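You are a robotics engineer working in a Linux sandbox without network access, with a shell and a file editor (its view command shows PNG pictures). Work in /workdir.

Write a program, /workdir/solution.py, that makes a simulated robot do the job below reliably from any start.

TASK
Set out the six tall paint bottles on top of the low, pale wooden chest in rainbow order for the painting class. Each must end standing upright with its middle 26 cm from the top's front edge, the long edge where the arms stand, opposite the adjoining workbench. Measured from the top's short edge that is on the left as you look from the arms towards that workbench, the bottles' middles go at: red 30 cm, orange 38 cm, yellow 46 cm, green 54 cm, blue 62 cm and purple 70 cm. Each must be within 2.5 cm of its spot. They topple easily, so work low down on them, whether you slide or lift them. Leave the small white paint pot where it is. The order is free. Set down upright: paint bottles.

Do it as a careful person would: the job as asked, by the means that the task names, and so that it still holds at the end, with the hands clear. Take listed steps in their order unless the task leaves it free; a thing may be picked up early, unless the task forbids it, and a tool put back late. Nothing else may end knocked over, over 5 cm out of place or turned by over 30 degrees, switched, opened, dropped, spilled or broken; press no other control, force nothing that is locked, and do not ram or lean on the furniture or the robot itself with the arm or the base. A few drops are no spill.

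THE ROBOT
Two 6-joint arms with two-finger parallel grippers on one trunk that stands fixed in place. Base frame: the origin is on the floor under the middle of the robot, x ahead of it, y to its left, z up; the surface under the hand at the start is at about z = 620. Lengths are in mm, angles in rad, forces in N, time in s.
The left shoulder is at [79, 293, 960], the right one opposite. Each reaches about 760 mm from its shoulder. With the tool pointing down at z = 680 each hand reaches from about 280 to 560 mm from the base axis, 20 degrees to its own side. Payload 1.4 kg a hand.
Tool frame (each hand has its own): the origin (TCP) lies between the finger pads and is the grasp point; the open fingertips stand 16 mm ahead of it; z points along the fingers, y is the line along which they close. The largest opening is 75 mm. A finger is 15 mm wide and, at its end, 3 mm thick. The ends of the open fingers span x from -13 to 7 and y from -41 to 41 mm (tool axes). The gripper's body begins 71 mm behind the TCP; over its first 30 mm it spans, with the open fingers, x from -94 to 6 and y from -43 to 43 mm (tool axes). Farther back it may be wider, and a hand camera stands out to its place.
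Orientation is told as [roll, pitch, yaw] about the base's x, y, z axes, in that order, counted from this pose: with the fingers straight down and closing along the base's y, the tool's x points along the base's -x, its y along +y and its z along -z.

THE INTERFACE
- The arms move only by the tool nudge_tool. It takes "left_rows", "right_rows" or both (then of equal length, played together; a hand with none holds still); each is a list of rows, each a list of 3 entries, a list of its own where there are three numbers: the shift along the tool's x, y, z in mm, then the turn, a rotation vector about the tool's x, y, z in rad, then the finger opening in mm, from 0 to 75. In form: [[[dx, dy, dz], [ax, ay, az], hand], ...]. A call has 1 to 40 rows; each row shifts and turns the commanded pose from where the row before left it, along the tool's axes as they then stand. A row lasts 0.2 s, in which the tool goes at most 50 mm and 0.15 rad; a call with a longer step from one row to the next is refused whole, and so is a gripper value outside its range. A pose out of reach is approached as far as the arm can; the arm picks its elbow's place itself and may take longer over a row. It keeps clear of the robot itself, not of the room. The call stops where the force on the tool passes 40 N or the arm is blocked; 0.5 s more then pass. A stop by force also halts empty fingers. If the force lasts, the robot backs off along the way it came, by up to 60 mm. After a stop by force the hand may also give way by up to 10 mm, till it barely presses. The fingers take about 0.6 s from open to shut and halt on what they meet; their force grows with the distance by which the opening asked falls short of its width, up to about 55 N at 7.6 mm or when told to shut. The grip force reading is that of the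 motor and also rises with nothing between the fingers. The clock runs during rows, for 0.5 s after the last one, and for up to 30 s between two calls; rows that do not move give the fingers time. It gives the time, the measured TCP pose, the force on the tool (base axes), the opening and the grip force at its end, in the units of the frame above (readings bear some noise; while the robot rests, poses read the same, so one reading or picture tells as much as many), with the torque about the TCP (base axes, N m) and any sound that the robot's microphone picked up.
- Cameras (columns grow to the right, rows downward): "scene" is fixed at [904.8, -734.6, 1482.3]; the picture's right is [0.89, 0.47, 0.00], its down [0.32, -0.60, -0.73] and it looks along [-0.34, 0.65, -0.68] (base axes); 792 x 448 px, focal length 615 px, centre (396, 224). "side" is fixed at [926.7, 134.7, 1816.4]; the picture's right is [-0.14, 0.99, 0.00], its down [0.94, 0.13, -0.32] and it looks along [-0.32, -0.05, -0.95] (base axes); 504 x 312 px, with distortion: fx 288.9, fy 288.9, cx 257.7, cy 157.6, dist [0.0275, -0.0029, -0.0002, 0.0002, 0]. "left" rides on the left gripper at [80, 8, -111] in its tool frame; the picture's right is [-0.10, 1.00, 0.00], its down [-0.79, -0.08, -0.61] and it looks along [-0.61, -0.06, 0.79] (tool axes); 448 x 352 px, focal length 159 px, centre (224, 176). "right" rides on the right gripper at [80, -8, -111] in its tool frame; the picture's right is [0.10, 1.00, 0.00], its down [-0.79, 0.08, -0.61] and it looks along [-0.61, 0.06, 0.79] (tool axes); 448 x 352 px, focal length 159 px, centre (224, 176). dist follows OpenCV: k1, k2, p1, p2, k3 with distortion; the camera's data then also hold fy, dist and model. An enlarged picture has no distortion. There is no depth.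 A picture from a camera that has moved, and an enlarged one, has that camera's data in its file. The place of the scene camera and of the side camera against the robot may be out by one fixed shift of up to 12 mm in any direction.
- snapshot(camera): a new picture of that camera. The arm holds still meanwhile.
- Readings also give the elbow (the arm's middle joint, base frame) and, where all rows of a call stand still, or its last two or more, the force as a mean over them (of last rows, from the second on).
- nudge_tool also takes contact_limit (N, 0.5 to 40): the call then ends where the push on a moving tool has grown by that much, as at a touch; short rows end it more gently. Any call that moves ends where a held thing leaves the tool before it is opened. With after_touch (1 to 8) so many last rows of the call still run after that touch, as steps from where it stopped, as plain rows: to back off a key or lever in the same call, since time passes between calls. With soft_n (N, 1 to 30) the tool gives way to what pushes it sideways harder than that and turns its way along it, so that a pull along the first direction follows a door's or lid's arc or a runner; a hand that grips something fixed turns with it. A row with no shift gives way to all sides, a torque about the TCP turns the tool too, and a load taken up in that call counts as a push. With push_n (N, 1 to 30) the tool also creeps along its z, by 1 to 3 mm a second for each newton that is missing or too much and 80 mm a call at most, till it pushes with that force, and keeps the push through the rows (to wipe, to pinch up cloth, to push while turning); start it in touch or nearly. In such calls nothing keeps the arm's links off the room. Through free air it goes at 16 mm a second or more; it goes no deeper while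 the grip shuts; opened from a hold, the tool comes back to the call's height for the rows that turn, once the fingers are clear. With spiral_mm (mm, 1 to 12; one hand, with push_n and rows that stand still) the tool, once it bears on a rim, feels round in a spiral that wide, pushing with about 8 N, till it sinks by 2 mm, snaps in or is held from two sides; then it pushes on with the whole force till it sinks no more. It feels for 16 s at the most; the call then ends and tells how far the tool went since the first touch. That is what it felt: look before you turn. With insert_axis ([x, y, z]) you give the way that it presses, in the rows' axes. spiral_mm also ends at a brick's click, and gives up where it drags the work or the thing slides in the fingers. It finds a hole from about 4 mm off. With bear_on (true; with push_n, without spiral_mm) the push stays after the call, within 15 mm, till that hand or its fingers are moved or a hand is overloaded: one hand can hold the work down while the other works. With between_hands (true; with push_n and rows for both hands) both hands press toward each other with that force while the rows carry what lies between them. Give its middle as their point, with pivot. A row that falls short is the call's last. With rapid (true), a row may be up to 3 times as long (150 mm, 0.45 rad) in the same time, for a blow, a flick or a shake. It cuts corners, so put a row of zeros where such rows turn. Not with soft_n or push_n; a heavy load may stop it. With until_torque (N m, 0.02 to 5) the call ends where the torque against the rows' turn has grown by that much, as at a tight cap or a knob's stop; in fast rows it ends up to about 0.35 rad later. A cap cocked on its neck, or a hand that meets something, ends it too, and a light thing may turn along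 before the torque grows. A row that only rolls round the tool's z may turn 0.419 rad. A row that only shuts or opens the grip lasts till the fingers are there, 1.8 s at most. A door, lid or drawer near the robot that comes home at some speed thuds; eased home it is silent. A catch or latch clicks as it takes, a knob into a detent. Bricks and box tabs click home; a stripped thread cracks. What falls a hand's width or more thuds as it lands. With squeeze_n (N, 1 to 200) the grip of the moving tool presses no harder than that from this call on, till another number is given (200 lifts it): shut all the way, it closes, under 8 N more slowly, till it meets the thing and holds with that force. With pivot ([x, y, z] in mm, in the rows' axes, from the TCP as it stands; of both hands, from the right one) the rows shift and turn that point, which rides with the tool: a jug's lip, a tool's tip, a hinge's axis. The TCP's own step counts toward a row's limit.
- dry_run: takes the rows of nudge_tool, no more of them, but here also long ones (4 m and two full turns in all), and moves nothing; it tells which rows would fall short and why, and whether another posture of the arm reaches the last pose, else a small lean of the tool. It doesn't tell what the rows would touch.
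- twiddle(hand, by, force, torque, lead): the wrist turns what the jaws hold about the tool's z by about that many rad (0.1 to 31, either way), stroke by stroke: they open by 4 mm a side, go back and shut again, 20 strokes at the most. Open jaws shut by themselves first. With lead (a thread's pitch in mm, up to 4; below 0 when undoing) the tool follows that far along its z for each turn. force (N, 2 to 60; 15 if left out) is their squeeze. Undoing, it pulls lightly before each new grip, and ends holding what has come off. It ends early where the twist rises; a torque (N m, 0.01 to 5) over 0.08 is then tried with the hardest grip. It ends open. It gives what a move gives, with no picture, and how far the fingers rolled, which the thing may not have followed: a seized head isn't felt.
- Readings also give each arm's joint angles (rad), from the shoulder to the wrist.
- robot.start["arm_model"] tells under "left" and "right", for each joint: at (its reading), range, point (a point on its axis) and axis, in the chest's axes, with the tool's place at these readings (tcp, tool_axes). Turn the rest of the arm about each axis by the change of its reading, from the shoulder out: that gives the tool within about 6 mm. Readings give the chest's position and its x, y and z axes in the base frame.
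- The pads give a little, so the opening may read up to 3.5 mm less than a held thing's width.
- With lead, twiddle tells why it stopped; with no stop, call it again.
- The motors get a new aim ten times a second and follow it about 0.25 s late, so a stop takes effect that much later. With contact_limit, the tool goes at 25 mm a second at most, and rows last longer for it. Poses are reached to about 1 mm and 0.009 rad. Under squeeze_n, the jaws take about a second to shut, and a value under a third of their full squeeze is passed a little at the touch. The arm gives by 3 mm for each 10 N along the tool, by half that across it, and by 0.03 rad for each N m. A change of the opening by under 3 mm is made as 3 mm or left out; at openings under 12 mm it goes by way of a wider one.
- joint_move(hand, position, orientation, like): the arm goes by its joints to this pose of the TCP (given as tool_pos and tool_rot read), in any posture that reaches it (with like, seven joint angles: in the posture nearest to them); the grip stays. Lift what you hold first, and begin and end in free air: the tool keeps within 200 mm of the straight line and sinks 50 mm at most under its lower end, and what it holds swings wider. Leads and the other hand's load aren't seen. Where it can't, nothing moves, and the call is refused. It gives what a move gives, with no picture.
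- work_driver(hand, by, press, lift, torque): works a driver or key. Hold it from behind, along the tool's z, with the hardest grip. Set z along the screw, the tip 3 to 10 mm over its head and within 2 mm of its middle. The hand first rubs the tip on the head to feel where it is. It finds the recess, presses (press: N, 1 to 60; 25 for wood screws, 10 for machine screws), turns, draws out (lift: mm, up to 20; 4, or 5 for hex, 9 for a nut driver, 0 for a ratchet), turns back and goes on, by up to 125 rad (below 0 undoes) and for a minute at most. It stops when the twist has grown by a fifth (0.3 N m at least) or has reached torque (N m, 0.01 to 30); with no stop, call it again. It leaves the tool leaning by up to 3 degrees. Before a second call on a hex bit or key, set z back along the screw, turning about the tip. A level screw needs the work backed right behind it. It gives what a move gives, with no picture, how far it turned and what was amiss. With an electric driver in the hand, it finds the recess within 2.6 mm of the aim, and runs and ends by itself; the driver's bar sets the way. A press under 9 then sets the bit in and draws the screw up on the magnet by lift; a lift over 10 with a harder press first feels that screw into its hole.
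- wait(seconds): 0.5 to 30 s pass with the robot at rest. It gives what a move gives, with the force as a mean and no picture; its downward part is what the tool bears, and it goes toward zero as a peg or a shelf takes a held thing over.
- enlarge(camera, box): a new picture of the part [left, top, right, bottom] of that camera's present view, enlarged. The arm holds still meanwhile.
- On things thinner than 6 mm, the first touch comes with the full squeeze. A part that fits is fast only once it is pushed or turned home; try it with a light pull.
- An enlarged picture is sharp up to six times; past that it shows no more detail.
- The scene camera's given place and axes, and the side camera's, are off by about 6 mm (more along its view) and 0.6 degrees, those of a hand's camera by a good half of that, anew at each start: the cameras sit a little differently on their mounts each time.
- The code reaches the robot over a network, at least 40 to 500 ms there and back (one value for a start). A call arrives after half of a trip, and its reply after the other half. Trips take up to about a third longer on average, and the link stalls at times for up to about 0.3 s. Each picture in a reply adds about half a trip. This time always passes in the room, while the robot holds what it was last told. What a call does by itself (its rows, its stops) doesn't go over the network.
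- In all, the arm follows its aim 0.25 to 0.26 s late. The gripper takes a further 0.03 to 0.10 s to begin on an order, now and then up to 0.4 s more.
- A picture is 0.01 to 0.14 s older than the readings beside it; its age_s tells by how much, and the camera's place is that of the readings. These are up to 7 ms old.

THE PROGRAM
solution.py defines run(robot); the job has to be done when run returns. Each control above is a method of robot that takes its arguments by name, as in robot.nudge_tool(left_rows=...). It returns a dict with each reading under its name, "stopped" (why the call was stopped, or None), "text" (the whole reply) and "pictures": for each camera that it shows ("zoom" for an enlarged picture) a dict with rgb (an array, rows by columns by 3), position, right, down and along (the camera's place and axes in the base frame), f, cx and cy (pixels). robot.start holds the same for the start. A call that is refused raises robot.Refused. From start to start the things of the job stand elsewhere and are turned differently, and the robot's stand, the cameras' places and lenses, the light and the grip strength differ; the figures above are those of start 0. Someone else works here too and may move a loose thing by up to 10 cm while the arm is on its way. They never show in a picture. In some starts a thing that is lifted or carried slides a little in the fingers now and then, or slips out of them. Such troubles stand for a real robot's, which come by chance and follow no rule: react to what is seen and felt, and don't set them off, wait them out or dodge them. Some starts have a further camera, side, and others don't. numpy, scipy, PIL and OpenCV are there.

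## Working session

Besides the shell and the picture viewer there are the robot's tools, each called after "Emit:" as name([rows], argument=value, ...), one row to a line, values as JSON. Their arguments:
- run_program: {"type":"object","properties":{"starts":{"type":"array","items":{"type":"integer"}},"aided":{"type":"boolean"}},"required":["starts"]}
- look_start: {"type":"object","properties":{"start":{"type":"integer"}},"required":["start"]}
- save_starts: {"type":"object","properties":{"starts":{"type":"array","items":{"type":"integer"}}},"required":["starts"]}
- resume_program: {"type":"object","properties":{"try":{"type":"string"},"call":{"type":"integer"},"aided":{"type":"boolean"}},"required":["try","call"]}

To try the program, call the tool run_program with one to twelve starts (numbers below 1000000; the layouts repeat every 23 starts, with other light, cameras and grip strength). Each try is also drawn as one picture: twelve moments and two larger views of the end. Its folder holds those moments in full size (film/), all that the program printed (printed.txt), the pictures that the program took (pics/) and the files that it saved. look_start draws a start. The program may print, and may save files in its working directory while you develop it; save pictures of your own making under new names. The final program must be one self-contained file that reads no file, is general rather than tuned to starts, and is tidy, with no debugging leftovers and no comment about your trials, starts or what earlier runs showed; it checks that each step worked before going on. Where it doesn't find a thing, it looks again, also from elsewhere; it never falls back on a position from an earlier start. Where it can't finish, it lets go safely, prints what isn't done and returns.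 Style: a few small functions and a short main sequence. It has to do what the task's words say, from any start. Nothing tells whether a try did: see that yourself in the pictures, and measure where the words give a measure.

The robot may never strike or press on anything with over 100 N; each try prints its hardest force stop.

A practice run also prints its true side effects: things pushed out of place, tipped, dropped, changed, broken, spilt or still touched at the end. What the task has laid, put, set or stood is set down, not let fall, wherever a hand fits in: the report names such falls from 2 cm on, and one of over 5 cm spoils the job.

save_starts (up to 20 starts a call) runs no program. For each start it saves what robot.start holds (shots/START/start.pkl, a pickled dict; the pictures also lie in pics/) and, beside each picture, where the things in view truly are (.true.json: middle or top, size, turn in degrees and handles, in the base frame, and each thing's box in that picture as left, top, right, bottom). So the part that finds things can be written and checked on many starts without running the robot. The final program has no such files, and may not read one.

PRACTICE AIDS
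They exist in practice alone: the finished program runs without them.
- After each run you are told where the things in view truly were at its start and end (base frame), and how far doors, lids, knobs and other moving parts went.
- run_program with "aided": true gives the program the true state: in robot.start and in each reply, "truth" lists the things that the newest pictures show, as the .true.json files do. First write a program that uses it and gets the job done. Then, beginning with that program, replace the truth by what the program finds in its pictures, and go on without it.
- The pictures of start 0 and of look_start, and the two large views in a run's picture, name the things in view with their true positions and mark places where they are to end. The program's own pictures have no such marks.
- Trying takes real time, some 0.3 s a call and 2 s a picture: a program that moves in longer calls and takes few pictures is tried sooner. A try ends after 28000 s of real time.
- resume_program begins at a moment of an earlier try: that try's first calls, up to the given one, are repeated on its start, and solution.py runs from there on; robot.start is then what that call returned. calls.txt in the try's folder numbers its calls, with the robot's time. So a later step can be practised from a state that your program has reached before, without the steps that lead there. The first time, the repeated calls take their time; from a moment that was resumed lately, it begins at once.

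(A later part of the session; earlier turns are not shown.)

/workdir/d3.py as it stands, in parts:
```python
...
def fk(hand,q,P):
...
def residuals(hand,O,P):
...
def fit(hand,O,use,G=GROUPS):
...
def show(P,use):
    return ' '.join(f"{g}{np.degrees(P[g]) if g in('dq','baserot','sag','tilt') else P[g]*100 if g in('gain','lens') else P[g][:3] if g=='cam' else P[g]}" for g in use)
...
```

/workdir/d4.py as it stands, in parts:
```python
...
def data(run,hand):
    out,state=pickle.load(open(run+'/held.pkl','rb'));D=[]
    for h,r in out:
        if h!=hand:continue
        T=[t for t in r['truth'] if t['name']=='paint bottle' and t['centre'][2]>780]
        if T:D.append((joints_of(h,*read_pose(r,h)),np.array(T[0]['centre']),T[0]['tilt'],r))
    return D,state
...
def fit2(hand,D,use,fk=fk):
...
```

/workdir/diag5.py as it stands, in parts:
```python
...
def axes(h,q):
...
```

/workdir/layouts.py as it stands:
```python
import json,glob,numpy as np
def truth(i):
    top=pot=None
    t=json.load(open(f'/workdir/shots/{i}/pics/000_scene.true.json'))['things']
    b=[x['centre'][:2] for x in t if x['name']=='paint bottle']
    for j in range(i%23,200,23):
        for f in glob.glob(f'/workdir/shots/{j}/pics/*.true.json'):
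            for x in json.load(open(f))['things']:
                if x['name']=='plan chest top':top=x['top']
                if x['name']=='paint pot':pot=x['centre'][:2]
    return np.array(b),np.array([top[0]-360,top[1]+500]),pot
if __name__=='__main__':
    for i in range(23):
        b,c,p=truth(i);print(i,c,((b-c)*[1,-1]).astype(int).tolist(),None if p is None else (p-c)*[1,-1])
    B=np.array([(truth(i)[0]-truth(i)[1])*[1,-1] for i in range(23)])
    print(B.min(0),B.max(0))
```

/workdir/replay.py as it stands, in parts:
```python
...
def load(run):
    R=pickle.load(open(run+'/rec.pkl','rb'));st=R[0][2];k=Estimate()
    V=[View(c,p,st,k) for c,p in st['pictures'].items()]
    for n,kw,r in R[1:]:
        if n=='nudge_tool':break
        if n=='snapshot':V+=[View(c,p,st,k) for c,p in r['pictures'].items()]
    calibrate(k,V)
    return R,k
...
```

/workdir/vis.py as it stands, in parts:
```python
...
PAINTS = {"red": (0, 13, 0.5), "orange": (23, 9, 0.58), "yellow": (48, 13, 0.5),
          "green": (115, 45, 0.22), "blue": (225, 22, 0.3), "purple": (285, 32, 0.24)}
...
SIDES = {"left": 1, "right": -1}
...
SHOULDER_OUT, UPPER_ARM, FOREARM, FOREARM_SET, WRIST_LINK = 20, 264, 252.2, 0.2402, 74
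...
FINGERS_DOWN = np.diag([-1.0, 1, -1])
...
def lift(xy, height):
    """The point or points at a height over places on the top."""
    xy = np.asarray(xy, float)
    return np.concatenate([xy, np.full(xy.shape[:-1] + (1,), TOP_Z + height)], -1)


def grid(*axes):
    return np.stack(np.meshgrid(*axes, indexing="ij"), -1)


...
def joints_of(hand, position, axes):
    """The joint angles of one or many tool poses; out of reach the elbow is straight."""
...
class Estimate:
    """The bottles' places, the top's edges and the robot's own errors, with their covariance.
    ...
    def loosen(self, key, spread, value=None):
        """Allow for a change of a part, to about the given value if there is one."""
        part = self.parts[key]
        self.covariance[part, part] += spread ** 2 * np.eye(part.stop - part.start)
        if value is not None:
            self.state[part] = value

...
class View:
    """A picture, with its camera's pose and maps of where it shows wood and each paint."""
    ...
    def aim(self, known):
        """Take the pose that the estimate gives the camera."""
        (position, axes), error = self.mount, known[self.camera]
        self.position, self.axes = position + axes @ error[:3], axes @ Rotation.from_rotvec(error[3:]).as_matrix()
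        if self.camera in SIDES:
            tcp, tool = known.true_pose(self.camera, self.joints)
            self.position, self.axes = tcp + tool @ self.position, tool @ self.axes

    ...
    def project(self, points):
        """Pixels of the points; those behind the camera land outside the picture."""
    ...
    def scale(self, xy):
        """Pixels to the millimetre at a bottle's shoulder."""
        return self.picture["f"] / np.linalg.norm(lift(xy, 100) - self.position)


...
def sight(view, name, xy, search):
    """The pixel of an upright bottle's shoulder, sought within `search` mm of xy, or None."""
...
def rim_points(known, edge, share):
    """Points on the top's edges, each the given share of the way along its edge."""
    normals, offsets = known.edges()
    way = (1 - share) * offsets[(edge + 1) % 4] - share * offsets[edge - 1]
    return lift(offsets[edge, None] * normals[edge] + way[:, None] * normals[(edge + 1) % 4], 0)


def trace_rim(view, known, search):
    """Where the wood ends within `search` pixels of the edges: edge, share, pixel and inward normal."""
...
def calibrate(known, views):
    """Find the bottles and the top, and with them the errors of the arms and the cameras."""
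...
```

Emit:
run_program(starts=[2,3,10,14,8,21,13,1], aided=true)

```text
start 2: the program ran to its end; ended at 115 s after 107 calls; force stops 0; side effects: acrylic tipped; picture: runs/012_start2/film.png
truly, at the start (base frame, mm): paint bottle middle [398.0, -143.0, 691.0], turned -48.0 degrees; plan chest top top [600.0, -10.0, 620.0], turned -90.0 degrees; paint bottle middle [583.0, -58.0, 691.0], turned 66.0 degrees; paint bottle middle [415.0, -24.0, 691.0], turned 7.0 degrees; paint bottle middle [405.0, -272.0, 691.0], turned -65.0 degrees; paint bottle middle [369.0, -456.0, 691.0], turned -138.0 degrees; paint bottle middle [554.0, -271.0, 691.0], turned -35.0 degrees; top plan chest drawer middle [531.0, -10.0, 532.0], slid to 0.0 (shut 0.0, open 613.0)
truly, at the end (base frame, mm): paint bottle middle [385.0, -157.0, 691.0], turned -19.0 degrees; plan chest top top [600.0, -10.0, 620.0], turned -90.0 degrees; paint bottle middle [583.0, -58.0, 691.0], turned 66.0 degrees; paint bottle middle [421.0, 76.0, 646.0], turned 88.0 degrees; paint bottle middle [405.0, -272.0, 691.0], turned -65.0 degrees; paint bottle middle [369.0, -456.0, 691.0], turned -138.0 degrees; paint bottle middle [554.0, -271.0, 691.0], turned -35.0 degrees
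truly, parts that move: top plan chest drawer slides from 0 (shut) to 613 (open) mm: 0 at the start, 0 to 0 on the way, 0 at the end
the left hand stopped: stopped (left hand): the held thing left the to
the yellow bottle does not stand under the hand

start 3: the program ran to its end; ended at 518 s after 347 calls; force stops 0; side effects: none; picture: runs/012_start3/film.png
truly, at the start (base frame, mm): paint bottle middle [287.0, 192.0, 691.0], turned -99.0 degrees; plan chest top top [600.0, -10.0, 620.0], turned -90.0 degrees; paint bottle middle [641.0, 305.0, 691.0], turned 89.0 degrees; paint bottle middle [376.0, 328.0, 691.0], turned -171.0 degrees; paint bottle middle [365.0, 155.0, 691.0], turned 104.0 degrees; paint bottle middle [365.0, -59.0, 691.0], turned 59.0 degrees; paint bottle middle [602.0, -35.0, 691.0], turned 121.0 degrees; top plan chest drawer middle [531.0, -10.0, 532.0], slid to 0.0 (shut 0.0, open 613.0); paint pot middle [780.0, 183.0, 646.0], turned 180.0 degrees
truly, at the end (base frame, mm): paint bottle middle [287.0, 192.0, 691.0], turned -99.0 degrees; plan chest top top [600.0, -10.0, 620.0], turned -90.0 degrees; paint bottle middle [641.0, 305.0, 691.0], turned 89.0 degrees; paint bottle middle [376.0, 328.0, 691.0], turned -171.0 degrees; paint bottle middle [365.0, 155.0, 691.0], turned 104.0 degrees; paint bottle middle [350.0, -49.0, 691.0], turned 57.0 degrees; paint bottle middle [602.0, -35.0, 691.0], turned 121.0 degrees
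truly, parts that move: top plan chest drawer slides from 0 (shut) to 613 (open) mm: 0 at the start, 0 to 0 on the way, 0 at the end; second plan chest drawer slides from 0 (shut) to 613 (open) mm: 0 at the start, 0 to 0 on the way, 0 at the end

start 10: the program ran to its end; ended at 525 s after 347 calls; force stops 0; side effects: none; picture: runs/012_start10/film.png
truly, at the start (base frame, mm): paint bottle middle [378.0, 208.0, 691.0], turned 11.0 degrees; plan chest top top [600.0, 40.0, 620.0], turned -90.0 degrees; paint bottle middle [741.0, 282.0, 691.0], turned 69.0 degrees; paint bottle middle [444.0, 422.0, 691.0], turned -48.0 degrees; paint bottle middle [408.0, 77.0, 691.0], turned 27.0 degrees; paint bottle middle [383.0, -3.0, 691.0], turned -98.0 degrees; paint bottle middle [703.0, 121.0, 691.0], turned -169.0 degrees; top plan chest drawer middle [531.0, 40.0, 532.0], slid to 0.0 (shut 0.0, open 613.0)
truly, at the end (base frame, mm): paint bottle middle [378.0, 208.0, 691.0], turned 11.0 degrees; plan chest top top [600.0, 40.0, 620.0], turned -90.0 degrees; paint bottle middle [741.0, 282.0, 691.0], turned 69.0 degrees; paint bottle middle [444.0, 422.0, 691.0], turned -48.0 degrees; paint bottle middle [408.0, 77.0, 691.0], turned 27.0 degrees; paint bottle middle [375.0, 2.0, 691.0], turned -98.0 degrees; paint bottle middle [703.0, 121.0, 691.0], turned -169.0 degrees
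truly, parts that move: top plan chest drawer slides from 0 (shut) to 613 (open) mm: 0 at the start, 0 to 0 on the way, 0 at the end; second plan chest drawer slides from 0 (shut) to 613 (open) mm: 0 at the start, 0 to 0 on the way, 0 at the end; third plan chest drawer slides from 0 (shut) to 613 (open) mm: 0 at the start, 0 to 0 on the way, 0 at the end

start 14: the program ran to its end; ended at 422 s after 347 calls; force stops 0; side effects: none; picture: runs/012_start14/film.png
truly, at the start (base frame, mm): paint bottle middle [275.0, 191.0, 691.0], turned 114.0 degrees; plan chest top top [600.0, -10.0, 620.0], turned -90.0 degrees; paint bottle middle [500.0, 271.0, 691.0], turned 64.0 degrees; paint bottle middle [308.0, 346.0, 691.0], turned -151.0 degrees; paint bottle middle [402.0, 7.0, 691.0], turned -4.0 degrees; paint bottle middle [427.0, -104.0, 691.0], turned -151.0 degrees; paint bottle middle [585.0, -74.0, 691.0], turned -2.0 degrees; top plan chest drawer middle [531.0, -10.0, 532.0], slid to 0.0 (shut 0.0, open 613.0); paint pot middle [780.0, 138.0, 646.0], turned 180.0 degrees
truly, at the end (base frame, mm): paint bottle middle [275.0, 191.0, 691.0], turned 114.0 degrees; plan chest top top [600.0, -10.0, 620.0], turned -90.0 degrees; paint bottle middle [500.0, 271.0, 691.0], turned 64.0 degrees; paint bottle middle [308.0, 346.0, 691.0], turned -151.0 degrees; paint bottle middle [397.0, 8.0, 691.0], turned -2.0 degrees; paint bottle middle [427.0, -104.0, 691.0], turned -151.0 degrees; paint bottle middle [585.0, -74.0, 691.0], turned -2.0 degrees
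truly, parts that move: top plan chest drawer slides from 0 (shut) to 613 (open) mm: 0 at the start, 0 to 0 on the way, 0 at the end; second plan chest drawer slides from 0 (shut) to 613 (open) mm: 0 at the start, 0 to 0 on the way, 0 at the end

start 8: the program ran to its end; ended at 419 s after 348 calls; force stops 0; side effects: none; picture: runs/012_start8/film.png
truly, at the start (base frame, mm): paint bottle middle [328.0, 148.0, 691.0], turned 4.0 degrees; plan chest top top [600.0, -10.0, 620.0], turned -90.0 degrees; paint bottle middle [568.0, 247.0, 691.0], turned -9.0 degrees; paint bottle middle [402.0, 302.0, 691.0], turned -124.0 degrees; paint bottle middle [271.0, -20.0, 691.0], turned 165.0 degrees; paint bottle middle [377.0, -200.0, 691.0], turned 97.0 degrees; paint bottle middle [617.0, 41.0, 691.0], turned -18.0 degrees; top plan chest drawer middle [531.0, -10.0, 532.0], slid to 0.0 (shut 0.0, open 613.0)
truly, at the end (base frame, mm): paint bottle middle [329.0, 145.0, 691.0], turned 6.0 degrees; plan chest top top [600.0, -10.0, 620.0], turned -90.0 degrees; paint bottle middle [564.0, 249.0, 691.0], turned -8.0 degrees; paint bottle middle [402.0, 302.0, 691.0], turned -124.0 degrees; paint bottle middle [271.0, -20.0, 691.0], turned 165.0 degrees; paint bottle middle [377.0, -200.0, 691.0], turned 97.0 degrees; paint bottle middle [617.0, 41.0, 691.0], turned -18.0 degrees
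truly, parts that move: top plan chest drawer slides from 0 (shut) to 613 (open) mm: 0 at the start, 0 to 0 on the way, 0 at the end; second plan chest drawer slides from 0 (shut) to 613 (open) mm: 0 at the start, 0 to 0 on the way, 0 at the end

start 21: the program ran to its end; ended at 420 s after 347 calls; force stops 0; side effects: none; picture: runs/012_start21/film.png
truly, at the start (base frame, mm): paint bottle middle [409.0, -75.0, 691.0], turned -47.0 degrees; plan chest top top [600.0, -10.0, 620.0], turned -90.0 degrees; paint bottle middle [716.0, 55.0, 691.0], turned -60.0 degrees; paint bottle middle [403.0, 74.0, 691.0], turned -89.0 degrees; paint bottle middle [406.0, -178.0, 691.0], turned 123.0 degrees; paint bottle middle [441.0, -349.0, 691.0], turned 10.0 degrees; paint bottle middle [696.0, -273.0, 691.0], turned -85.0 degrees; top plan chest drawer middle [531.0, -10.0, 532.0], slid to 0.0 (shut 0.0, open 613.0)
truly, at the end (base frame, mm): paint bottle middle [407.0, -77.0, 691.0], turned -45.0 degrees; plan chest top top [600.0, -10.0, 620.0], turned -90.0 degrees; paint bottle middle [716.0, 55.0, 691.0], turned -60.0 degrees; paint bottle middle [397.0, 74.0, 691.0], turned -90.0 degrees; paint bottle middle [406.0, -178.0, 691.0], turned 123.0 degrees; paint bottle middle [441.0, -349.0, 691.0], turned 10.0 degrees; paint bottle middle [696.0, -273.0, 691.0], turned -85.0 degrees
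truly, parts that move: top plan chest drawer slides from 0 (shut) to 613 (open) mm: 0 at the start, 0 to 0 on the way, 0 at the end; second plan chest drawer slides from 0 (shut) to 613 (open) mm: 0 at the start, 0 to 0 on the way, 0 at the end; third plan chest drawer slides from 0 (shut) to 613 (open) mm: 0 at the start, 0 to 0 on the way, 0 at the end

start 13: the program ran to its end; ended at 370 s after 270 calls; force stops 0; side effects: acrylic tipped; picture: runs/012_start13/film.png
truly, at the start (base frame, mm): paint bottle middle [310.0, -28.0, 691.0], turned 170.0 degrees; plan chest top top [600.0, -10.0, 620.0], turned -90.0 degrees; paint bottle middle [677.0, 58.0, 691.0], turned -13.0 degrees; paint bottle middle [428.0, 144.0, 691.0], turned 171.0 degrees; paint bottle middle [367.0, -189.0, 691.0], turned -152.0 degrees; paint bottle middle [493.0, -255.0, 691.0], turned -26.0 degrees; paint bottle middle [692.0, -193.0, 691.0], turned -106.0 degrees; top plan chest drawer middle [531.0, -10.0, 532.0], slid to 0.0 (shut 0.0, open 613.0)
truly, at the end (base frame, mm): paint bottle middle [321.0, -59.0, 691.0], turned 164.0 degrees; plan chest top top [600.0, -10.0, 620.0], turned -90.0 degrees; paint bottle middle [677.0, 59.0, 691.0], turned -14.0 degrees; paint bottle middle [428.0, 144.0, 691.0], turned 171.0 degrees; paint bottle middle [367.0, -189.0, 691.0], turned -152.0 degrees; paint bottle middle [519.0, -258.0, 646.0], turned -54.0 degrees; paint bottle middle [692.0, -193.0, 691.0], turned -106.0 degrees
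truly, parts that move: top plan chest drawer slides from 0 (shut) to 613 (open) mm: 0 at the start, 0 to 0 on the way, 0 at the end; second plan chest drawer slides from 0 (shut) to 613 (open) mm: 0 at the start, 0 to 0 on the way, 0 at the end; third plan chest drawer slides from 0 (shut) to 613 (open) mm: 0 at the start, 0 to 0 on the way, 0 at the end
the right hand stopped: stopped (right hand): the held thing left the

start 1: the program ran to its end; ended at 111 s after 111 calls; force stops 0; side effects: acrylic tipped; acrylic on the floor; picture: runs/012_start1/film.png
truly, at the start (base frame, mm): paint bottle middle [342.0, 156.0, 691.0], turned -68.0 degrees; plan chest top top [600.0, -60.0, 620.0], turned -90.0 degrees; paint bottle middle [626.0, 200.0, 691.0], turned -129.0 degrees; paint bottle middle [325.0, 243.0, 691.0], turned 105.0 degrees; paint bottle middle [388.0, -79.0, 691.0], turned -157.0 degrees; paint bottle middle [424.0, -222.0, 691.0], turned 109.0 degrees; paint bottle middle [597.0, 88.0, 691.0], turned 74.0 degrees; top plan chest drawer middle [531.0, -60.0, 532.0], slid to 0.0 (shut 0.0, open 613.0)
truly, at the end (base frame, mm): paint bottle middle [342.0, 156.0, 691.0], turned -68.0 degrees; plan chest top top [600.0, -60.0, 620.0], turned -90.0 degrees; paint bottle middle [626.0, 200.0, 691.0], turned -129.0 degrees; paint bottle middle [325.0, 243.0, 691.0], turned 105.0 degrees; paint bottle middle [415.0, 514.0, 26.0], turned -5.0 degrees; paint bottle middle [424.0, -222.0, 691.0], turned 109.0 degrees; paint bottle middle [597.0, 88.0, 691.0], turned 74.0 degrees
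truly, parts that move: top plan chest drawer slides from 0 (shut) to 613 (open) mm: 0 at the start, 0 to 0 on the way, 0 at the end; second plan chest drawer slides from 0 (shut) to 613 (open) mm: 0 at the start, 0 to 0 on the way, 0 at the end; third plan chest drawer slides from 0 (shut) to 613 (open) mm: 0 at the start, 0 to 0 on the way, 0 at the end
the left hand stopped: stopped (left hand): the held thing left the to
the green bottle does not stand under the hand
```

```bash
cd /workdir; cat > d5.py <<'EOF'
from d4 import *
import glob
for run in sorted(glob.glob('runs/012_*')):
    for hand in SIDES:
        D,state=data(run,hand)
        if len(D)<30:continue
        print(run,hand,len(D))
        for extra in (['sag'],['sag','len'],['sag','gain'],['sag','len','tilt','gain']):
            use=['off','dq','base','baserot']+extra;P,r=fit2(hand,D,use);print('  ',r.std(0),show(P,use[1:]) if len(extra)<3 else '')
EOF
python d5.py
```

```text
runs/012_start10 left 60
   [0.86 1.13 0.71] dq[ 0.07  0.5  -0.56  3.92  0.54 -0.  ] base[14.74 -1.05 -5.9 ] baserot[-0.23 -1.23  0.03] sag[0.67 0.66 0.34]
   [0.84 1.14 0.69] dq[ 0.07  0.25 -0.02  3.74  0.57 -0.  ] base[14.81 -1.08 -5.39] baserot[-0.22 -1.15  0.02] sag[0.78 0.17 0.82] len[-0.39 -1.43  0.83  1.74]
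   [0.81 1.13 0.64] dq[ 0.11  0.76  0.98  2.87  0.57 -0.  ] base[16.7  -1.55 -4.88] baserot[-0.23 -1.2   0.04] sag[ 0.09 -0.73  1.91] gain[ 0.45  0.44 -0.08  1.79  0.4   0.89]
   [0.75 1.05 0.67] 
runs/012_start10 right 60
   [0.62 0.9  0.54] dq[-0.03  1.48  0.   -0.65  0.21 -0.  ] base[-2.07 -0.07  0.68] baserot[ 0.02 -1.53 -0.01] sag[0.15 0.22 0.32]
   [0.6  0.9  0.53] dq[-0.04  0.78  0.33 -0.64  0.22 -0.  ] base[-2.32 -0.11  0.5 ] baserot[ 0.05 -1.6  -0.01] sag[0.67 0.28 0.3 ] len[-0.53  0.96  0.22  0.92]
   [0.54 0.89 0.54] dq[-0.1   1.2   0.63 -0.36  0.21 -0.  ] base[-0.2   0.51  0.46] baserot[ 0.05 -1.62 -0.04] sag[-0.01  0.25  0.07] gain[ 0.47  0.29 -0.21 -0.38 -0.21  0.64]
   [0.52 0.86 0.51] 
runs/012_start13 left 60
   [ 4.43  4.16 23.37] dq[-0.11 -2.25 -4.75 -1.1   1.   -0.  ] base[10.31 -1.19 10.82] baserot[ 0.57  3.81 -0.04] sag[-1.13 10.27 -3.78]
   [ 4.34  4.47 24.04] dq[ -0.14 -10.46   5.16  -8.04   0.28   0.  ] base[16.78  0.4  24.43] baserot[ 0.61  9.61 -0.08] sag[-0.65  3.16  3.97] len[ -8.2  -24.8   16.27  19.53]
   [ 3.81  4.59 24.37] dq[ -0.03 -17.7   15.75 -15.63   0.58   0.  ] base[19.21 -2.38 15.72] baserot[ 2.36 11.35 -0.13] sag[27.51 -5.23  6.26] gain[  0.66 -25.03  -2.19  12.11   3.91   7.14]
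   [ 3.83  4.4  23.71] 
runs/012_start14 left 60
   [0.49 0.83 0.5 ] dq[-0.32  0.32 -0.08 -2.59  1.65  0.  ] base[-10.2   -1.93  -0.08] baserot[-0.16 -0.96 -0.11] sag[0.55 0.34 0.35]
   [0.46 0.84 0.49] dq[-0.32  0.27 -0.01 -2.57  1.65  0.  ] base[-10.05  -1.93  -0.18] baserot[-0.15 -0.93 -0.11] sag[0.57 0.27 0.21] len[-0.33 -0.15 -0.65  0.43]
   [0.46 0.79 0.51] dq[-0.28  0.08  1.1  -2.9   1.66  0.  ] base[-8.16 -2.41 -0.03] baserot[-0.18 -0.99 -0.1 ] sag[ 0.51 -0.18  0.64] gain[ 0.45 -0.03 -0.34 -0.    0.22 -1.23]
   [0.46 0.72 0.48] 
runs/012_start14 right 60
   [0.58 0.91 0.53] dq[ 0.11  0.74  0.13 -0.57 -0.52 -0.  ] base[-1.41  0.55  0.26] baserot[ 0.04 -0.86  0.04] sag[0.19 0.18 0.36]
   [0.58 0.91 0.53] dq[ 0.11  0.44  0.24 -0.62 -0.52 -0.  ] base[-1.54  0.54  0.57] baserot[ 0.05 -0.89  0.04] sag[0.43 0.23 0.49] len[-0.09  0.61  0.65 -0.09]
   [0.53 0.88 0.54] dq[ 0.04  0.49  1.1  -0.64 -0.53 -0.  ] base[0.9  1.23 0.74] baserot[ 0.04 -0.88  0.02] sag[-0.11 -0.23  0.74] gain[ 0.55  0.47 -0.13  0.31 -0.38  1.14]
   [0.52 0.8  0.53] 
runs/012_start21 left 60
   [0.54 0.94 0.56] dq[ 0.31  0.59 -0.01  0.36 -1.28  0.01] base[ 2.17  0.   -1.24] baserot[ 0.05 -1.14  0.11] sag[0.55 0.29 0.28]
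   [0.55 0.93 0.56] dq[ 0.31  0.58  0.2   0.41 -1.28  0.01] base[ 2.03  0.01 -1.73] baserot[ 0.04 -1.17  0.11] sag[0.55 0.07 0.39] len[ 0.2  -0.73  0.1   1.13]
   [0.5  0.89 0.55] dq[ 0.37  0.6   1.05 -0.28 -1.29  0.01] base[ 4.55 -0.56 -1.11] baserot[ 0.01 -1.26  0.13] sag[ 0.34 -0.49  0.99] gain[ 0.6   0.29 -0.04  0.87  0.58 -0.79]
   [0.47 0.84 0.54] 
runs/012_start21 right 60
   [0.85 1.09 0.67] dq[ 0.14  0.36  0.26  3.37 -0.82  0.  ] base[13.09 -0.13 -3.9 ] baserot[-0.17 -0.55  0.05] sag[ 0.21 -0.3   0.54]
   [0.84 1.08 0.67] dq[ 0.14  0.21  0.3   3.45 -0.82  0.  ] base[13.19 -0.09 -4.17] baserot[-0.19 -0.51  0.05] sag[ 0.32 -0.3   0.23] len[-0.56  0.28 -0.96  0.3 ]
   [0.81 1.06 0.68] dq[ 0.07  0.68  1.17  2.69 -0.83  0.  ] base[15.55  0.59 -2.55] baserot[-0.15 -0.59  0.03] sag[-0.64 -0.67  1.23] gain[ 0.56  0.62 -0.18  0.63  0.34 -2.48]
   [0.7  1.   0.63] 
runs/012_start3 left 60
   [0.56 0.96 0.55] dq[-0.65  0.63 -0.24  1.62  3.49  0.01] base[ 6.46 -5.63 -3.69] baserot[-0.1  -1.41 -0.23] sag[0.55 0.37 0.39]
   [0.55 0.97 0.54] dq[-0.65  0.44  0.06  1.6   3.49  0.01] base[ 6.4  -5.59 -3.62] baserot[-0.11 -1.43 -0.23] sag[0.68 0.19 0.46] len[-0.23 -0.35  0.01  1.18]
   [0.56 0.95 0.54] dq[-0.63  0.47  0.45  1.36  3.49  0.01] base[ 7.57 -5.87 -4.22] baserot[-0.1  -1.41 -0.23] sag[ 0.75 -0.29  0.73] gain[ 0.25 -0.1  -0.    0.61  0.46  0.54]
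   [0.51 0.91 0.56] 
runs/012_start3 right 60
   [0.58 1.01 0.54] dq[ 0.2   0.79  0.61 -1.22 -0.89 -0.  ] base[-2.69  1.06  1.28] baserot[ 0.02 -1.07  0.07] sag[ 0.32 -0.08  0.43]
   [0.57 1.01 0.5 ] dq[ 0.2   0.06  0.46 -1.35 -0.89 -0.  ] base[-2.87  1.04  2.56] baserot[ 0.04 -1.11  0.07] sag[0.92 0.46 0.61] len[-0.45  2.85  1.62 -2.29]
   [0.56 0.99 0.53] dq[ 0.16  0.24  1.2  -1.23 -0.86 -0.  ] base[-1.59  1.39  1.45] baserot[ 0.06 -1.15  0.06] sag[ 0.93 -0.29  0.74] gain[ 0.3  -0.36 -0.12 -0.19 -0.71 -0.6 ]
   [0.56 0.96 0.46] 
runs/012_start8 left 60
   [0.54 0.97 0.49] dq[ 0.39  0.39 -0.2  -0.56 -1.62 -0.  ] base[-2.89  1.29 -0.64] baserot[ 0.07 -0.79  0.14] sag[0.4  0.27 0.2 ]
   [0.54 0.96 0.48] dq[ 0.39  0.38 -0.28 -0.6  -1.61 -0.  ] base[-3.02  1.31 -0.37] baserot[ 0.07 -0.81  0.14] sag[0.42 0.38 0.31] len[ 0.19  0.35  0.61 -0.53]
   [0.53 0.94 0.49] dq[ 0.43  0.22  0.44 -0.89 -1.6  -0.  ] base[-1.32  0.88 -0.56] baserot[ 0.04 -0.88  0.15] sag[ 0.53 -0.11  0.59] gain[ 0.41 -0.03 -0.05  0.32  0.14 -1.2 ]
   [0.52 0.86 0.5 ] 
runs/012_start8 right 60
   [0.62 0.91 0.47] dq[-0.15  0.06  0.62 -1.34  0.85 -0.01] base[-3.53  0.42 -0.41] baserot[-0.05 -0.73 -0.05] sag[ 0.53 -0.1   0.42]
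   [0.59 0.91 0.43] dq[-0.16 -0.88  0.86 -1.41  0.87 -0.01] base[-3.81  0.39 -0.1 ] baserot[-0.01 -0.82 -0.06] sag[1.24 0.18 0.51] len[-0.6   1.98  0.97 -0.14]
   [0.56 0.91 0.45] dq[-0.2  -0.24  0.85 -0.98  0.86 -0.01] base[-2.53  0.78 -0.23] baserot[-0.02 -0.8  -0.07] sag[0.53 0.17 0.2 ] gain[ 0.28  0.17 -0.12 -0.54 -0.69  0.44]
   [0.51 0.88 0.43] 
```

```bash
cd /workdir; cat > d9.py <<'EOF'
from vis import *
import pickle,sys,glob
from layouts import truth
from scipy.optimize import least_squares
np.set_printoptions(precision=2,suppress=True,linewidth=200)
for run in sorted(glob.glob('runs/012_*')):
  i=int(run.split('start')[1]);shots,st=pickle.load(open(run+'/tour.pkl','rb'));k=Estimate()
  V=[View(c,p,st,k) for t,c,p in shots];calibrate(k,V);b,co,pot=truth(i)
  off=(b-np.array([k[n] for n in PAINTS])).mean(0)
  k2=Estimate()
  for nm,p in zip(PAINTS,b):k2.loosen(nm,0,p)
  k2.loosen('top',0,[co[0]+360,co[1]-500,0])
  for hand in SIDES:
    out=[]
    for (tag,c,p),v in zip(shots,V):
        if c!=hand:continue
        v.aim(k);p0,A0=v.position+[*off,0],v.axes.copy();e=np.zeros(6);v.position=p0
        for search in (30,15,10):
            S=[(nm,px) for nm in PAINTS if (px:=sight(v,nm,k2[nm],search)) is not None]
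            edge,share,pix,inw=trace_rim(v,k2,search/3)
            def res(e):
                v.position,v.axes=p0+e[:3],Rotation.from_rotvec(e[3:]).as_matrix()@A0
                return np.concatenate([(v.project(lift(k2[nm],100))-px)/(.5+1.5*v.scale(k2[nm])) for nm,px in S]+[((v.project(rim_points(k2,edge,share))-pix)*inw).sum(1)/1.2,e/[30,30,30,.05,.05,.05]])
            s=least_squares(res,e,loss='soft_l1',x_scale=[1,1,1,.003,.003,.003]);e=s.x;res(e)
        if i==13 and hand=='right':print(tag,np.degrees(v.joints).round(),len(S),len(edge),e[:3].round(),np.degrees(e[3:]).round(1))
        out.append(dict(q=v.joints,i=tag,S=[(lift(k2[nm],100),px,.5+1.5*v.scale(k2[nm])) for nm,px in S],E=(rim_points(k2,edge,share),pix,inw),mount=v.mount,pic={a:b for a,b in v.picture.items() if a!='rgb'}))
    pickle.dump(out,open(f'{run}/obs_{hand}.pkl','wb'))
EOF
python d9.py; cat > d6.py <<'EOF'
from d3 import *
import glob
for run in sorted(glob.glob('runs/012_*')):
  for hand in SIDES:
    O=pickle.load(open(f'{run}/obs_{hand}.pkl','rb'))
    for extra in (['sag'],['sag','lens']):
        use=['dq','cam','base','baserot']+extra;P,c=fit(hand,O,use);print(run[9:],hand,round(c,1),show(P,use))
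EOF
python d6.py
```

```text
start [20. 21. 83. 62.  1. 20.] 5 50 [-5. -1. -2.] [ 0.2 -0.8 -0.3]
0 [ 28.  23.  85.  30. -20.  33.] 3 41 [-2. -2.  1.] [ 0.3 -0.3  0.1]
1 [ 43.  41.  58.  71. -41.  96.] 3 37 [-1. -2. -0.] [ 0.5 -0.6 -0.1]
2 [ 13. -14. 144. -17.  14. -10.] 5 33 [-2.  3. -2.] [-0.2 -0.4 -0.3]
3 [ -6.  29.  74.  66.  29. -97.] 6 33 [-1.  4.  1.] [-0.3 -0.8 -0. ]
4 [-11.  37.  47.  79.   9. -72.] 5 43 [-1.  3. -1.] [-0.1 -0.3  0.1]
5 [-21.  49.  45.  73.  45. -90.] 6 47 [-3.  6.  3.] [-0.5 -0.3  0.1]
6 [-24.  53.  45.  23.  42. -35.] 2 28 [-9.  6.  6.] [-0.4 -0.  -0.4]
7 [  1.  57.  42.  23.  51. -39.] 2 27 [-5. 10.  2.] [-0.3  0.1  0.4]
8 [ 12.  54.  35.  65.  26. -60.] 4 36 [-9. 10.  0.] [-0.5  0.2  0.6]
9 [25. 53. 51.  6.  3. -3.] 1 32 [-2. -2.  3.] [-0.4  0.1 -0.2]
10 [ 32.  55.  43.  21.  38. -31.] 0 35 [-5.  4.  2.] [-0.3 -0.2  0. ]
11 [ 48.  52.  37.  61. -15.  39.] 4 37 [-0. -1. -3.] [-0.  -0.2 -0.2]
12 [ 63.  54.  44.  24. -41.  34.] 1 32 [-0.  0. -1.] [-0.4 -0.3  0.1]
13 [ 67.  52.  38.  74. -34.  83.] 5 36 [ 1. -1. -4.] [ 0.  -0.2 -0.1]
14 [ 32.   8. 122. -12.  40. -29.] 1 35 [-3.  1.  1.] [-0.2 -0.4 -0.2]
15 [-44.   3.  94.  64.  47. -82.] 6 53 [-3.  6. -2.] [-0.3 -0.4 -0.1]
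start1 left 88.4 dq[ 0.04 -0.41  0.42 -0.22 -0.66  2.2 ] cam[0.34 1.79 0.67] base[-4.28  1.25 -7.38] baserot[ 0.2  -0.81  0.01] sag[ 1.01 -1.41  0.6 ]
start1 left 88.3 dq[ 0.04 -0.38  0.44 -0.25 -0.66  2.2 ] cam[0.37 1.77 0.84] base[-4.38  1.23 -7.17] baserot[ 0.2  -0.82  0.01] sag[ 1.01 -1.41  0.59] lens[-0.09  0.05]
start1 right 103.8 dq[-0.45 -0.82  0.63 -1.47  2.92 -1.82] cam[1.08 4.74 0.09] base[-10.07  -1.94 -10.27] baserot[-0.48 -0.78 -0.16] sag[ 1.15 -1.69  0.54]
start1 right 102.3 dq[-0.45 -0.7   0.63 -1.57  2.93 -1.82] cam[1.03 4.75 0.07] base[-10.31  -2.08  -9.36] baserot[-0.48 -0.79 -0.16] sag[ 1.1  -1.63  0.51] lens[-0.24  0.26]
start10 left 133.1 dq[-0.1  -0.36  0.4   4.79  0.6   0.18] cam[5.81 4.05 3.  ] base[ 16.69  -0.06 -11.14] baserot[-0.09 -1.08 -0.04] sag[ 1.1  -1.1   0.54]
start10 left 131.6 dq[-0.1  -0.25  0.4   4.64  0.6   0.17] cam[5.72 3.62 5.03] base[ 16.37  -0.1  -10.09] baserot[-0.08 -1.07 -0.04] sag[ 1.03 -1.    0.5 ] lens[-0.5   0.02]
start10 right 99.8 dq[ 0.06  0.94 -0.37  0.54  0.09 -0.39] cam[ 1.44  1.94 -8.29] base[-1.87 -1.34 -3.86] baserot[-0.16 -1.25  0.02] sag[ 0.53 -0.85  0.49]
start10 right 99.6 dq[ 0.06  0.96 -0.36  0.52  0.09 -0.39] cam[ 1.41  1.89 -8.03] base[-1.95 -1.36 -3.69] baserot[-0.16 -1.25  0.02] sag[ 0.53 -0.85  0.48] lens[-0.13  0.06]
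start13 left 95.3 dq[-0.13 -0.38  0.47  1.68  0.41  1.05] cam[ 2.63  1.26 -3.25] base[ 4.15 -0.14 -5.54] baserot[ 0.33 -0.3  -0.05] sag[ 0.76 -1.36  0.62]
start13 left 94.3 dq[-0.13 -0.3   0.42  1.63  0.41  1.04] cam[ 2.6   1.15 -2.34] base[ 3.89 -0.02 -5.24] baserot[ 0.32 -0.32 -0.05] sag[ 0.72 -1.26  0.57] lens[-0.31  0.08]
start13 right 202.6 dq[-0.16 -1.13 -0.5   7.78  1.92  0.13] cam[ 3.    8.48 -0.42] base[ 19.79  -5.44 -21.84] baserot[-0.01 -0.46 -0.06] sag[ 1.57 -2.37  1.07]
start13 right 202.3 dq[-0.16 -1.09 -0.51  7.72  1.92  0.13] cam[3.05 8.38 0.47] base[ 19.65  -5.51 -21.57] baserot[-0.01 -0.46 -0.06] sag[ 1.54 -2.29  1.04] lens[-0.2  -0.02]
start14 left 84.5 dq[-0.54 -0.17 -0.18 -1.43  1.7   1.49] cam[ 1.68  0.14 -3.35] base[-9.39 -0.13 -5.43] baserot[-0.09 -0.76 -0.19] sag[ 0.82 -0.62  0.35]
start14 left 82.0 dq[-0.56  0.01 -0.29 -1.49  1.71  1.46] cam[ 1.52 -0.3  -1.56] base[-9.84  0.04 -4.73] baserot[-0.09 -0.79 -0.2 ] sag[ 0.74 -0.55  0.3 ] lens[-0.52  0.04]
start14 right 64.2 dq[ 0.31 -1.05  0.56  0.97 -0.58 -0.66] cam[ 3.31  6.16 -8.42] base[  1.32   1.21 -12.07] baserot[-0.14 -0.58  0.11] sag[ 1.11 -1.43  0.46]
start14 right 62.9 dq[ 0.31 -0.95  0.51  0.91 -0.58 -0.65] cam[ 3.21  5.92 -6.56] base[  0.87   1.17 -11.64] baserot[-0.13 -0.61  0.11] sag[ 1.08 -1.37  0.43] lens[-0.41 -0.  ]
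start2 left 130.6 dq[-0.15 -0.09 -0.17  5.12 -0.04  0.53] cam[-5.81 -4.35 -1.53] base[ 15.43   4.23 -12.96] baserot[ 0.17 -1.08 -0.06] sag[ 1.12 -1.51  0.81]
start2 left 129.1 dq[-0.15 -0.04 -0.18  5.12 -0.05  0.51] cam[-6.26 -4.74  0.32] base[ 15.53   4.4  -12.89] baserot[ 0.18 -1.07 -0.06] sag[ 1.1  -1.55  0.79] lens[-0.31 -0.19]
start2 right 53.9 dq[ 0.15 -0.51  0.11  3.93  0.27 -3.25] cam[ 3.04  5.08 -4.78] base[ 11.25  -0.46 -12.81] baserot[ 0.19 -0.72  0.05] sag[ 1.17 -1.52  0.7 ]
start2 right 53.5 dq[ 0.14 -0.45  0.07  3.91  0.27 -3.25] cam[ 3.02  5.07 -4.26] base[ 11.    -0.42 -12.55] baserot[ 0.19 -0.72  0.05] sag[ 1.14 -1.47  0.68] lens[-0.22  0.11]
start21 left 81.8 dq[ 0.12 -0.71  0.71  1.76 -1.24  1.82] cam[2.21 4.44 3.26] base[  4.59   0.52 -13.31] baserot[ 0.08 -0.91  0.04] sag[ 1.22 -1.54  0.4 ]
start21 left 81.3 dq[ 0.12 -0.65  0.68  1.76 -1.24  1.81] cam[2.18 4.39 4.16] base[  4.36   0.55 -13.27] baserot[ 0.08 -0.92  0.04] sag[ 1.2  -1.54  0.39] lens[-0.24  0.01]
start21 right 107.0 dq[ 0.35 -1.22  1.03  4.43 -1.03  0.98] cam[ 1.43 -1.44  5.31] base[ 14.96  -0.91 -11.49] baserot[-0.36 -0.11  0.12] sag[ 1.02 -2.06  0.8 ]
start21 right 105.1 dq[ 0.35 -1.16  1.    4.35 -1.03  1.  ] cam[ 1.46 -1.75  7.45] base[ 14.57  -1.   -11.11] baserot[-0.35 -0.13  0.13] sag[ 0.98 -1.95  0.75] lens[-0.48 -0.  ]
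start3 left 64.1 dq[-0.78 -0.25  0.51  2.35  3.55  1.87] cam[-2.27  0.34  2.34] base[ 8.43 -4.86 -9.87] baserot[ 0.   -1.23 -0.28] sag[ 1.07 -0.9   0.52]
start3 left 63.8 dq[-0.78 -0.24  0.48  2.35  3.55  1.88] cam[-2.09  0.41  1.8 ] base[ 8.34 -4.95 -9.79] baserot[ 0.   -1.24 -0.28] sag[ 1.06 -0.85  0.51] lens[0.03 0.13]
start3 right 74.8 dq[ 0.38 -0.88  1.27 -0.29 -0.95 -0.92] cam[-0.76  4.27  3.09] base[ 1.86  1.46 -6.56] baserot[ 0.02 -0.74  0.14] sag[ 1.05 -0.95  0.23]
start3 right 74.1 dq[ 0.38 -0.83  1.3  -0.36 -0.95 -0.92] cam[-0.93  4.1   3.71] base[ 1.51  1.64 -5.99] baserot[ 0.02 -0.76  0.14] sag[ 1.03 -0.92  0.21] lens[-0.26  0.12]
start8 left 90.8 dq[ 0.23 -0.97  0.    0.69 -1.65  0.37] cam[ 2.   -0.81  3.21] base[ -1.37   1.4  -11.69] baserot[ 0.14 -0.58  0.08] sag[ 1.   -0.82  0.28]
start8 left 90.4 dq[ 0.24 -0.95 -0.02  0.68 -1.65  0.37] cam[ 2.16 -0.61  2.82] base[ -1.51   1.28 -11.69] baserot[ 0.14 -0.59  0.09] sag[ 0.99 -0.79  0.27] lens[-0.04  0.15]
start8 right 102.9 dq[ 0.16 -1.04  0.83 -0.49  0.57 -2.07] cam[ 8.68  2.97 -5.3 ] base[-0.91 -0.13 -6.19] baserot[-0.28 -0.32  0.06] sag[ 0.88 -0.65  0.35]
start8 right 100.9 dq[ 0.17 -0.94  0.81 -0.56  0.57 -2.05] cam[ 8.52  2.58 -3.22] base[-1.4  -0.09 -5.51] baserot[-0.27 -0.36  0.06] sag[ 0.85 -0.61  0.31] lens[-0.53  0.02]
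```

```bash
cd /workdir && cat > d5.py <<'EOF'
from d4 import *
import glob
H={}
for run in sorted(glob.glob('runs/011_*')+glob.glob('runs/012_*')):
    for hand in SIDES:
        try:D,state=data(run,hand)
        except FileNotFoundError:continue
        if len(D)<30 or run.endswith('t13'):continue
        use=['off','dq','base','baserot'];P,r=fit2(hand,D,use);s=SIDES[hand];H[run,hand]=P
        pts=grid([300,400,500.],np.array([0,150,300.])*s,[680,850.]).reshape(-1,3)
        E=np.array([fk(hand,joints_of(hand,p,FINGERS_DOWN),P)[0]-p for p in pts])
        print(run[9:],hand[0],show(P,use[1:]),'| down err',E.mean(0),E.std(0))
pickle.dump(H,open('heldfits.pkl','wb'))
O=pickle.load(open('runs/012_start13/obs_right.pkl','rb'));O2=pickle.load(open('runs/010_start13/obs_right.pkl','rb'))
for extra in ([],['sag'],['sag','len']):
    use=['dq','cam','base','baserot']+extra;P,c=fit('right',O,use);print(c,show(P,use))
    print([(o['i'],r[:2].round(1).tolist()) for o,r in zip(O2,residuals('right',O2,P)) if o['i'] in(55,67,343,359)])
EOF
python d5.py
```

```text
start0 l dq[-0.    1.31  0.21 -1.26  0.29  0.01] base[-5.23 -2.32  1.74] baserot[ 0.05 -1.23 -0.  ] | down err [-5.01  1.19 -1.51] [10.86  6.83  3.12]
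start0 r dq[ 0.24  1.04 -0.68  0.28 -0.81 -0.02] base[-2.2   3.03 -0.47] baserot[-0.05 -0.39  0.09] | down err [-5.33 -0.02 -3.44] [11.61  6.99  3.03]
start22 l dq[-0.04  1.1  -0.39 -0.82  0.37  0.  ] base[-6.   -0.09  1.14] baserot[-0.07 -0.77 -0.02] | down err [-5.14  2.04 -1.13] [11.34  6.85  2.86]
start22 r dq[ 0.21  1.48  0.02  1.09 -0.93 -0.  ] base[ 3.54  0.4  -0.56] baserot[ 0.11 -1.21  0.07] | down err [-4.77 -5.71 -2.52] [10.98  7.75  3.13]
start10 l dq[ 0.07  1.64 -0.25  4.18  0.52 -0.  ] base[14.63 -1.08 -2.1 ] baserot[-0.21 -1.29  0.02] | down err [-3.45  9.65 -0.73] [11.02  9.97  3.1 ]
start10 r dq[-0.02  1.69  0.13 -0.47  0.24 -0.  ] base[-1.94 -0.21  1.47] baserot[-0.01 -1.46 -0.01] | down err [-5.1  -3.76 -1.9 ] [10.92  7.32  3.22]
start14 l dq[-0.32  1.31  0.02 -2.36  1.63  0.  ] base[-10.29  -1.88   3.23] baserot[-0.16 -1.02 -0.12] | down err [-5.39 -0.15 -1.1 ] [11.17  6.46  2.97]
start14 r dq[ 0.12  1.01  0.22 -0.38 -0.48 -0.  ] base[-1.29  0.42  1.14] baserot[ 0.01 -0.8   0.04] | down err [-5.27 -3.31 -2.07] [10.9   6.96  3.01]
start21 l dq[ 0.31  1.52  0.06  0.55 -1.3   0.01] base[ 2.06 -0.04  1.88] baserot[ 0.06 -1.18  0.11] | down err [-4.97  4.22 -0.89] [10.83  7.98  3.13]
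start21 r dq[ 0.14  0.53  0.01  3.63 -0.76  0.  ] base[13.23 -0.19 -3.85] baserot[-0.21 -0.46  0.05] | down err [-4.1  -9.86 -2.7 ] [10.93  8.95  3.12]
start3 l dq[-0.65  1.6  -0.16  1.9   3.48  0.01] base[ 6.39 -5.67 -0.99] baserot[-0.1  -1.48 -0.23] | down err [-2.34  4.61 -1.35] [11.19  7.76  3.45]
start3 r dq[ 0.21  1.19  0.51 -1.03 -0.84 -0.  ] base[-2.61  0.96  2.43] baserot[-0.   -1.    0.07] | down err [-5.52 -2.98 -2.17] [10.74  6.78  3.19]
start8 l dq[ 0.38  1.07 -0.11 -0.42 -1.63 -0.  ] base[-2.95  1.32  1.87] baserot[ 0.09 -0.79  0.14] | down err [-5.4   3.25 -0.5 ] [11.02  7.34  2.9 ]
start8 r dq[-0.14  0.8   0.48 -1.19  0.91 -0.01] base[-3.48  0.24  2.05] baserot[-0.07 -0.67 -0.05] | down err [-6.   -1.4  -1.71] [10.76  6.88  2.95]
257.6399657506738 dq[-0.18  1.09 -2.25  6.91  2.02  0.11] cam[ 2.88  9.37 -2.43] base[ 18.84  -5.7  -15.65] baserot[-0.21 -0.39 -0.07]
[(55, [7.6, 2.0]), (67, [10.6, 1.7]), (343, [1.1, 1.1]), (359, [1.5, 1.5])]
202.6089802567608 dq[-0.16 -1.13 -0.5   7.78  1.92  0.13] cam[ 3.    8.48 -0.42] base[ 19.79  -5.44 -21.84] baserot[-0.01 -0.46 -0.06] sag[ 1.57 -2.37  1.07]
[(55, [7.2, 1.4]), (67, [10.2, 1.1]), (343, [0.5, 1.2]), (359, [2.5, 0.6])]
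190.23472802881292 dq[-0.17 -0.24 -1.67  8.35  1.93  0.14] cam[ 3.33  7.11 -1.19] base[ 22.67  -4.18 -26.04] baserot[-0.1  -0.32 -0.06] sag[ 0.83 -2.23  0.87] len[-1.08 -5.61 -4.67  1.72]
[(55, [6.3, 2.2]), (67, [9.0, 2.0]), (343, [1.1, 0.6]), (359, [1.3, 0.6])]
```

```bash
cd /workdir && cat > d5.py <<'EOF'
from d4 import *
for run,hand in (('runs/012_start10','left'),('runs/012_start21','right'),('runs/012_start14','left')):
    D,state=data(run,hand);D.sort(key=lambda d:d[0][2])
    P,r=fit2(hand,[d for d in D if d[0][2]>.9],['off','dq','base','baserot','sag']);print(run,hand,r.std(0),show(P,['dq','base','baserot','sag']))
    for q,c,t,rep in D[:11]:
        p,M=fk(hand,q,P);print('  ',np.degrees(q).round(),(c-p-M@P['off']).round(1),np.degrees(np.array(rep[hand+'_joint angles'])[[0,1,3,4]]-q[:4]-[0,0,FOREARM_SET,0]).round(1))
EOF
python d5.py
```

```text
runs/012_start10 left [0.59 1.02 0.55] dq[ 0.08  1.15 -0.5   3.76  0.54 -0.  ] base[14.51 -0.98 -4.12] baserot[-0.26 -1.38  0.03] sag[0.27 0.57 0.31]
   [-65.  61.  18.  73.  49. -69.] [1.6 1.7 0.2] [130.6   0.   -0.    0.1]
   [-32.  66.  34.   3.  21. -19.] [-3.2  0.  -3.2] [63.2  0.1 -0.1  0.1]
   [-14.  56.  35.  34. -13.  29.] [-3.5 -0.7 -2.9] [28.   0.  -0.1 -0. ]
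   [ -7.  52.  37.  32.  26. -33.] [-2.1 -3.8 -1.6] [13.   0.1 -0.   0. ]
   [-15.  48.  52.  26.  50. -49.] [ 0.2 -0.4  0.7] [29.2 -0.   0.1 -0. ]
   [-51.  48.  52.  16.  -9.   4.] [-1.9 -1.9 -0.3] [102.8  -0.1   0.   -0. ]
   [ -9.  56.  55.   6. -55.  35.] [ 0.3  0.9 -0.4] [17.6  0.   0.1 -0.1]
   [-40.  46.  58.  66. -73.  92.] [0.5 0.5 0.1] [80.6  0.1 -0.2  0.2]
   [-50.  44.  60.  17.  28. -15.] [-0.9 -1.8 -0.1] [99.8 -0.   0.  -0. ]
   [-50.  37.  64.  17.  33. -29.] [ 0.3 -0.6  0. ] [99.1 -0.  -0.   0.1]
   [ 11.  33.  65.  35. -27.  39.] [-0.2  0.8  0.1] [-22.8   0.    0.   -0. ]
runs/012_start21 right [0.56 1.03 0.66] dq[ 0.14  0.32  0.27  3.3  -0.86  0.  ] base[13.21  0.02 -3.96] baserot[-0.17 -0.56  0.05] sag[ 0.22 -0.23  0.52]
   [ 44.  65.  25.  33.  32. -36.] [-3.5 -0.6  0.3] [-0.  -0.  -0.   0.1]
   [ 22.  60.  27.  41. -29.  31.] [-3.7 -2.  -1.7] [ 0.   0.1 -0.2  0.1]
   [ 41.  60.  33.  16. -27.  12.] [0.1 1.1 0.4] [-0.  -0.   0.1 -0.1]
   [ 27.  49.  43.  23. -22.  15.] [ 1.5 -1.2  0.2] [ 0.  -0.1  0.2 -0.2]
   [ -6.  59.  45.   6. -50.  20.] [-0.8 -1.3 -0.4] [ 0.1  0.1 -0.1  0.2]
   [-10.  43.  45.  36.  16. -30.] [0.9 2.  0.5] [-0.  -0.  -0.   0.1]
   [ 30.  52.  46.  34. -23.  26.] [ 0.3 -1.6  0.6] [-0.  -0.1  0.  -0.1]
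   [ -1.  39.  59.  58. -38.  67.] [-0.2 -0.2  0.2] [-0.  -0.1  0.1 -0. ]
   [  7.  40.  60.  43. -52.  52.] [-0.4 -0.6 -0. ] [ 0.   0.  -0.2  0.2]
   [-21.  36.  66.  35.  24. -51.] [ 0.1 -0.2 -0.4] [ 0.   0.   0.1 -0. ]
   [  5.  39.  67.  25.  15. -38.] [0.1 1.  0.3] [-0. -0. -0.  0.]
runs/012_start14 left [0.49 0.82 0.51] dq[-0.3   0.19  0.04 -2.64  1.64  0.  ] base[-9.89 -2.08  0.08] baserot[-0.15 -0.92 -0.11] sag[0.61 0.33 0.32]
   [-16.  59.  26.  36. -25.  13.] [-0.6  0.9 -0. ] [31.2 -0.1  0.1 -0. ]
   [-13.  56.  37.  39.  49. -50.] [-0.7  0.4  0.8] [26.8  0.  -0.1  0.2]
   [ -8.  63.  41.  18. -56.  33.] [-0.3 -0.2  0.4] [16.2  0.1 -0.2  0.1]
   [-49.  54.  43.  27. -11.   4.] [-0.9 -1.   0.1] [97.1  0.  -0.  -0. ]
   [-47.  49.  51.  27.  25. -15.] [-1.5 -0.8 -0.1] [93.9  0.  -0.2  0.2]
   [ -8.  55.  56.  -8.  18. -14.] [-0.3  1.2 -0.2] [16.6 -0.  -0.1  0.1]
   [-47.  42.  57.  26.  30. -28.] [-0.8 -1.   0.9] [93.3  0.   0.   0. ]
   [ 11.  39.  57.  43. -27.  36.] [-0.1  0.2 -0.2] [-22.2   0.1  -0.1   0.2]
   [-15.  55.  62.  -8.  53. -28.] [-0.7  1.3  0.3] [29.1 -0.   0.   0.1]
   [-38.  49.  63.  -1. -36.   8.] [-0.6 -0.4 -0.1] [76.4 -0.1  0.  -0.1]
   [ 17.  37.  64.  39. -24.  33.] [-0.1  1.1 -0.2] [-33.4  -0.   -0.   -0. ]
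```

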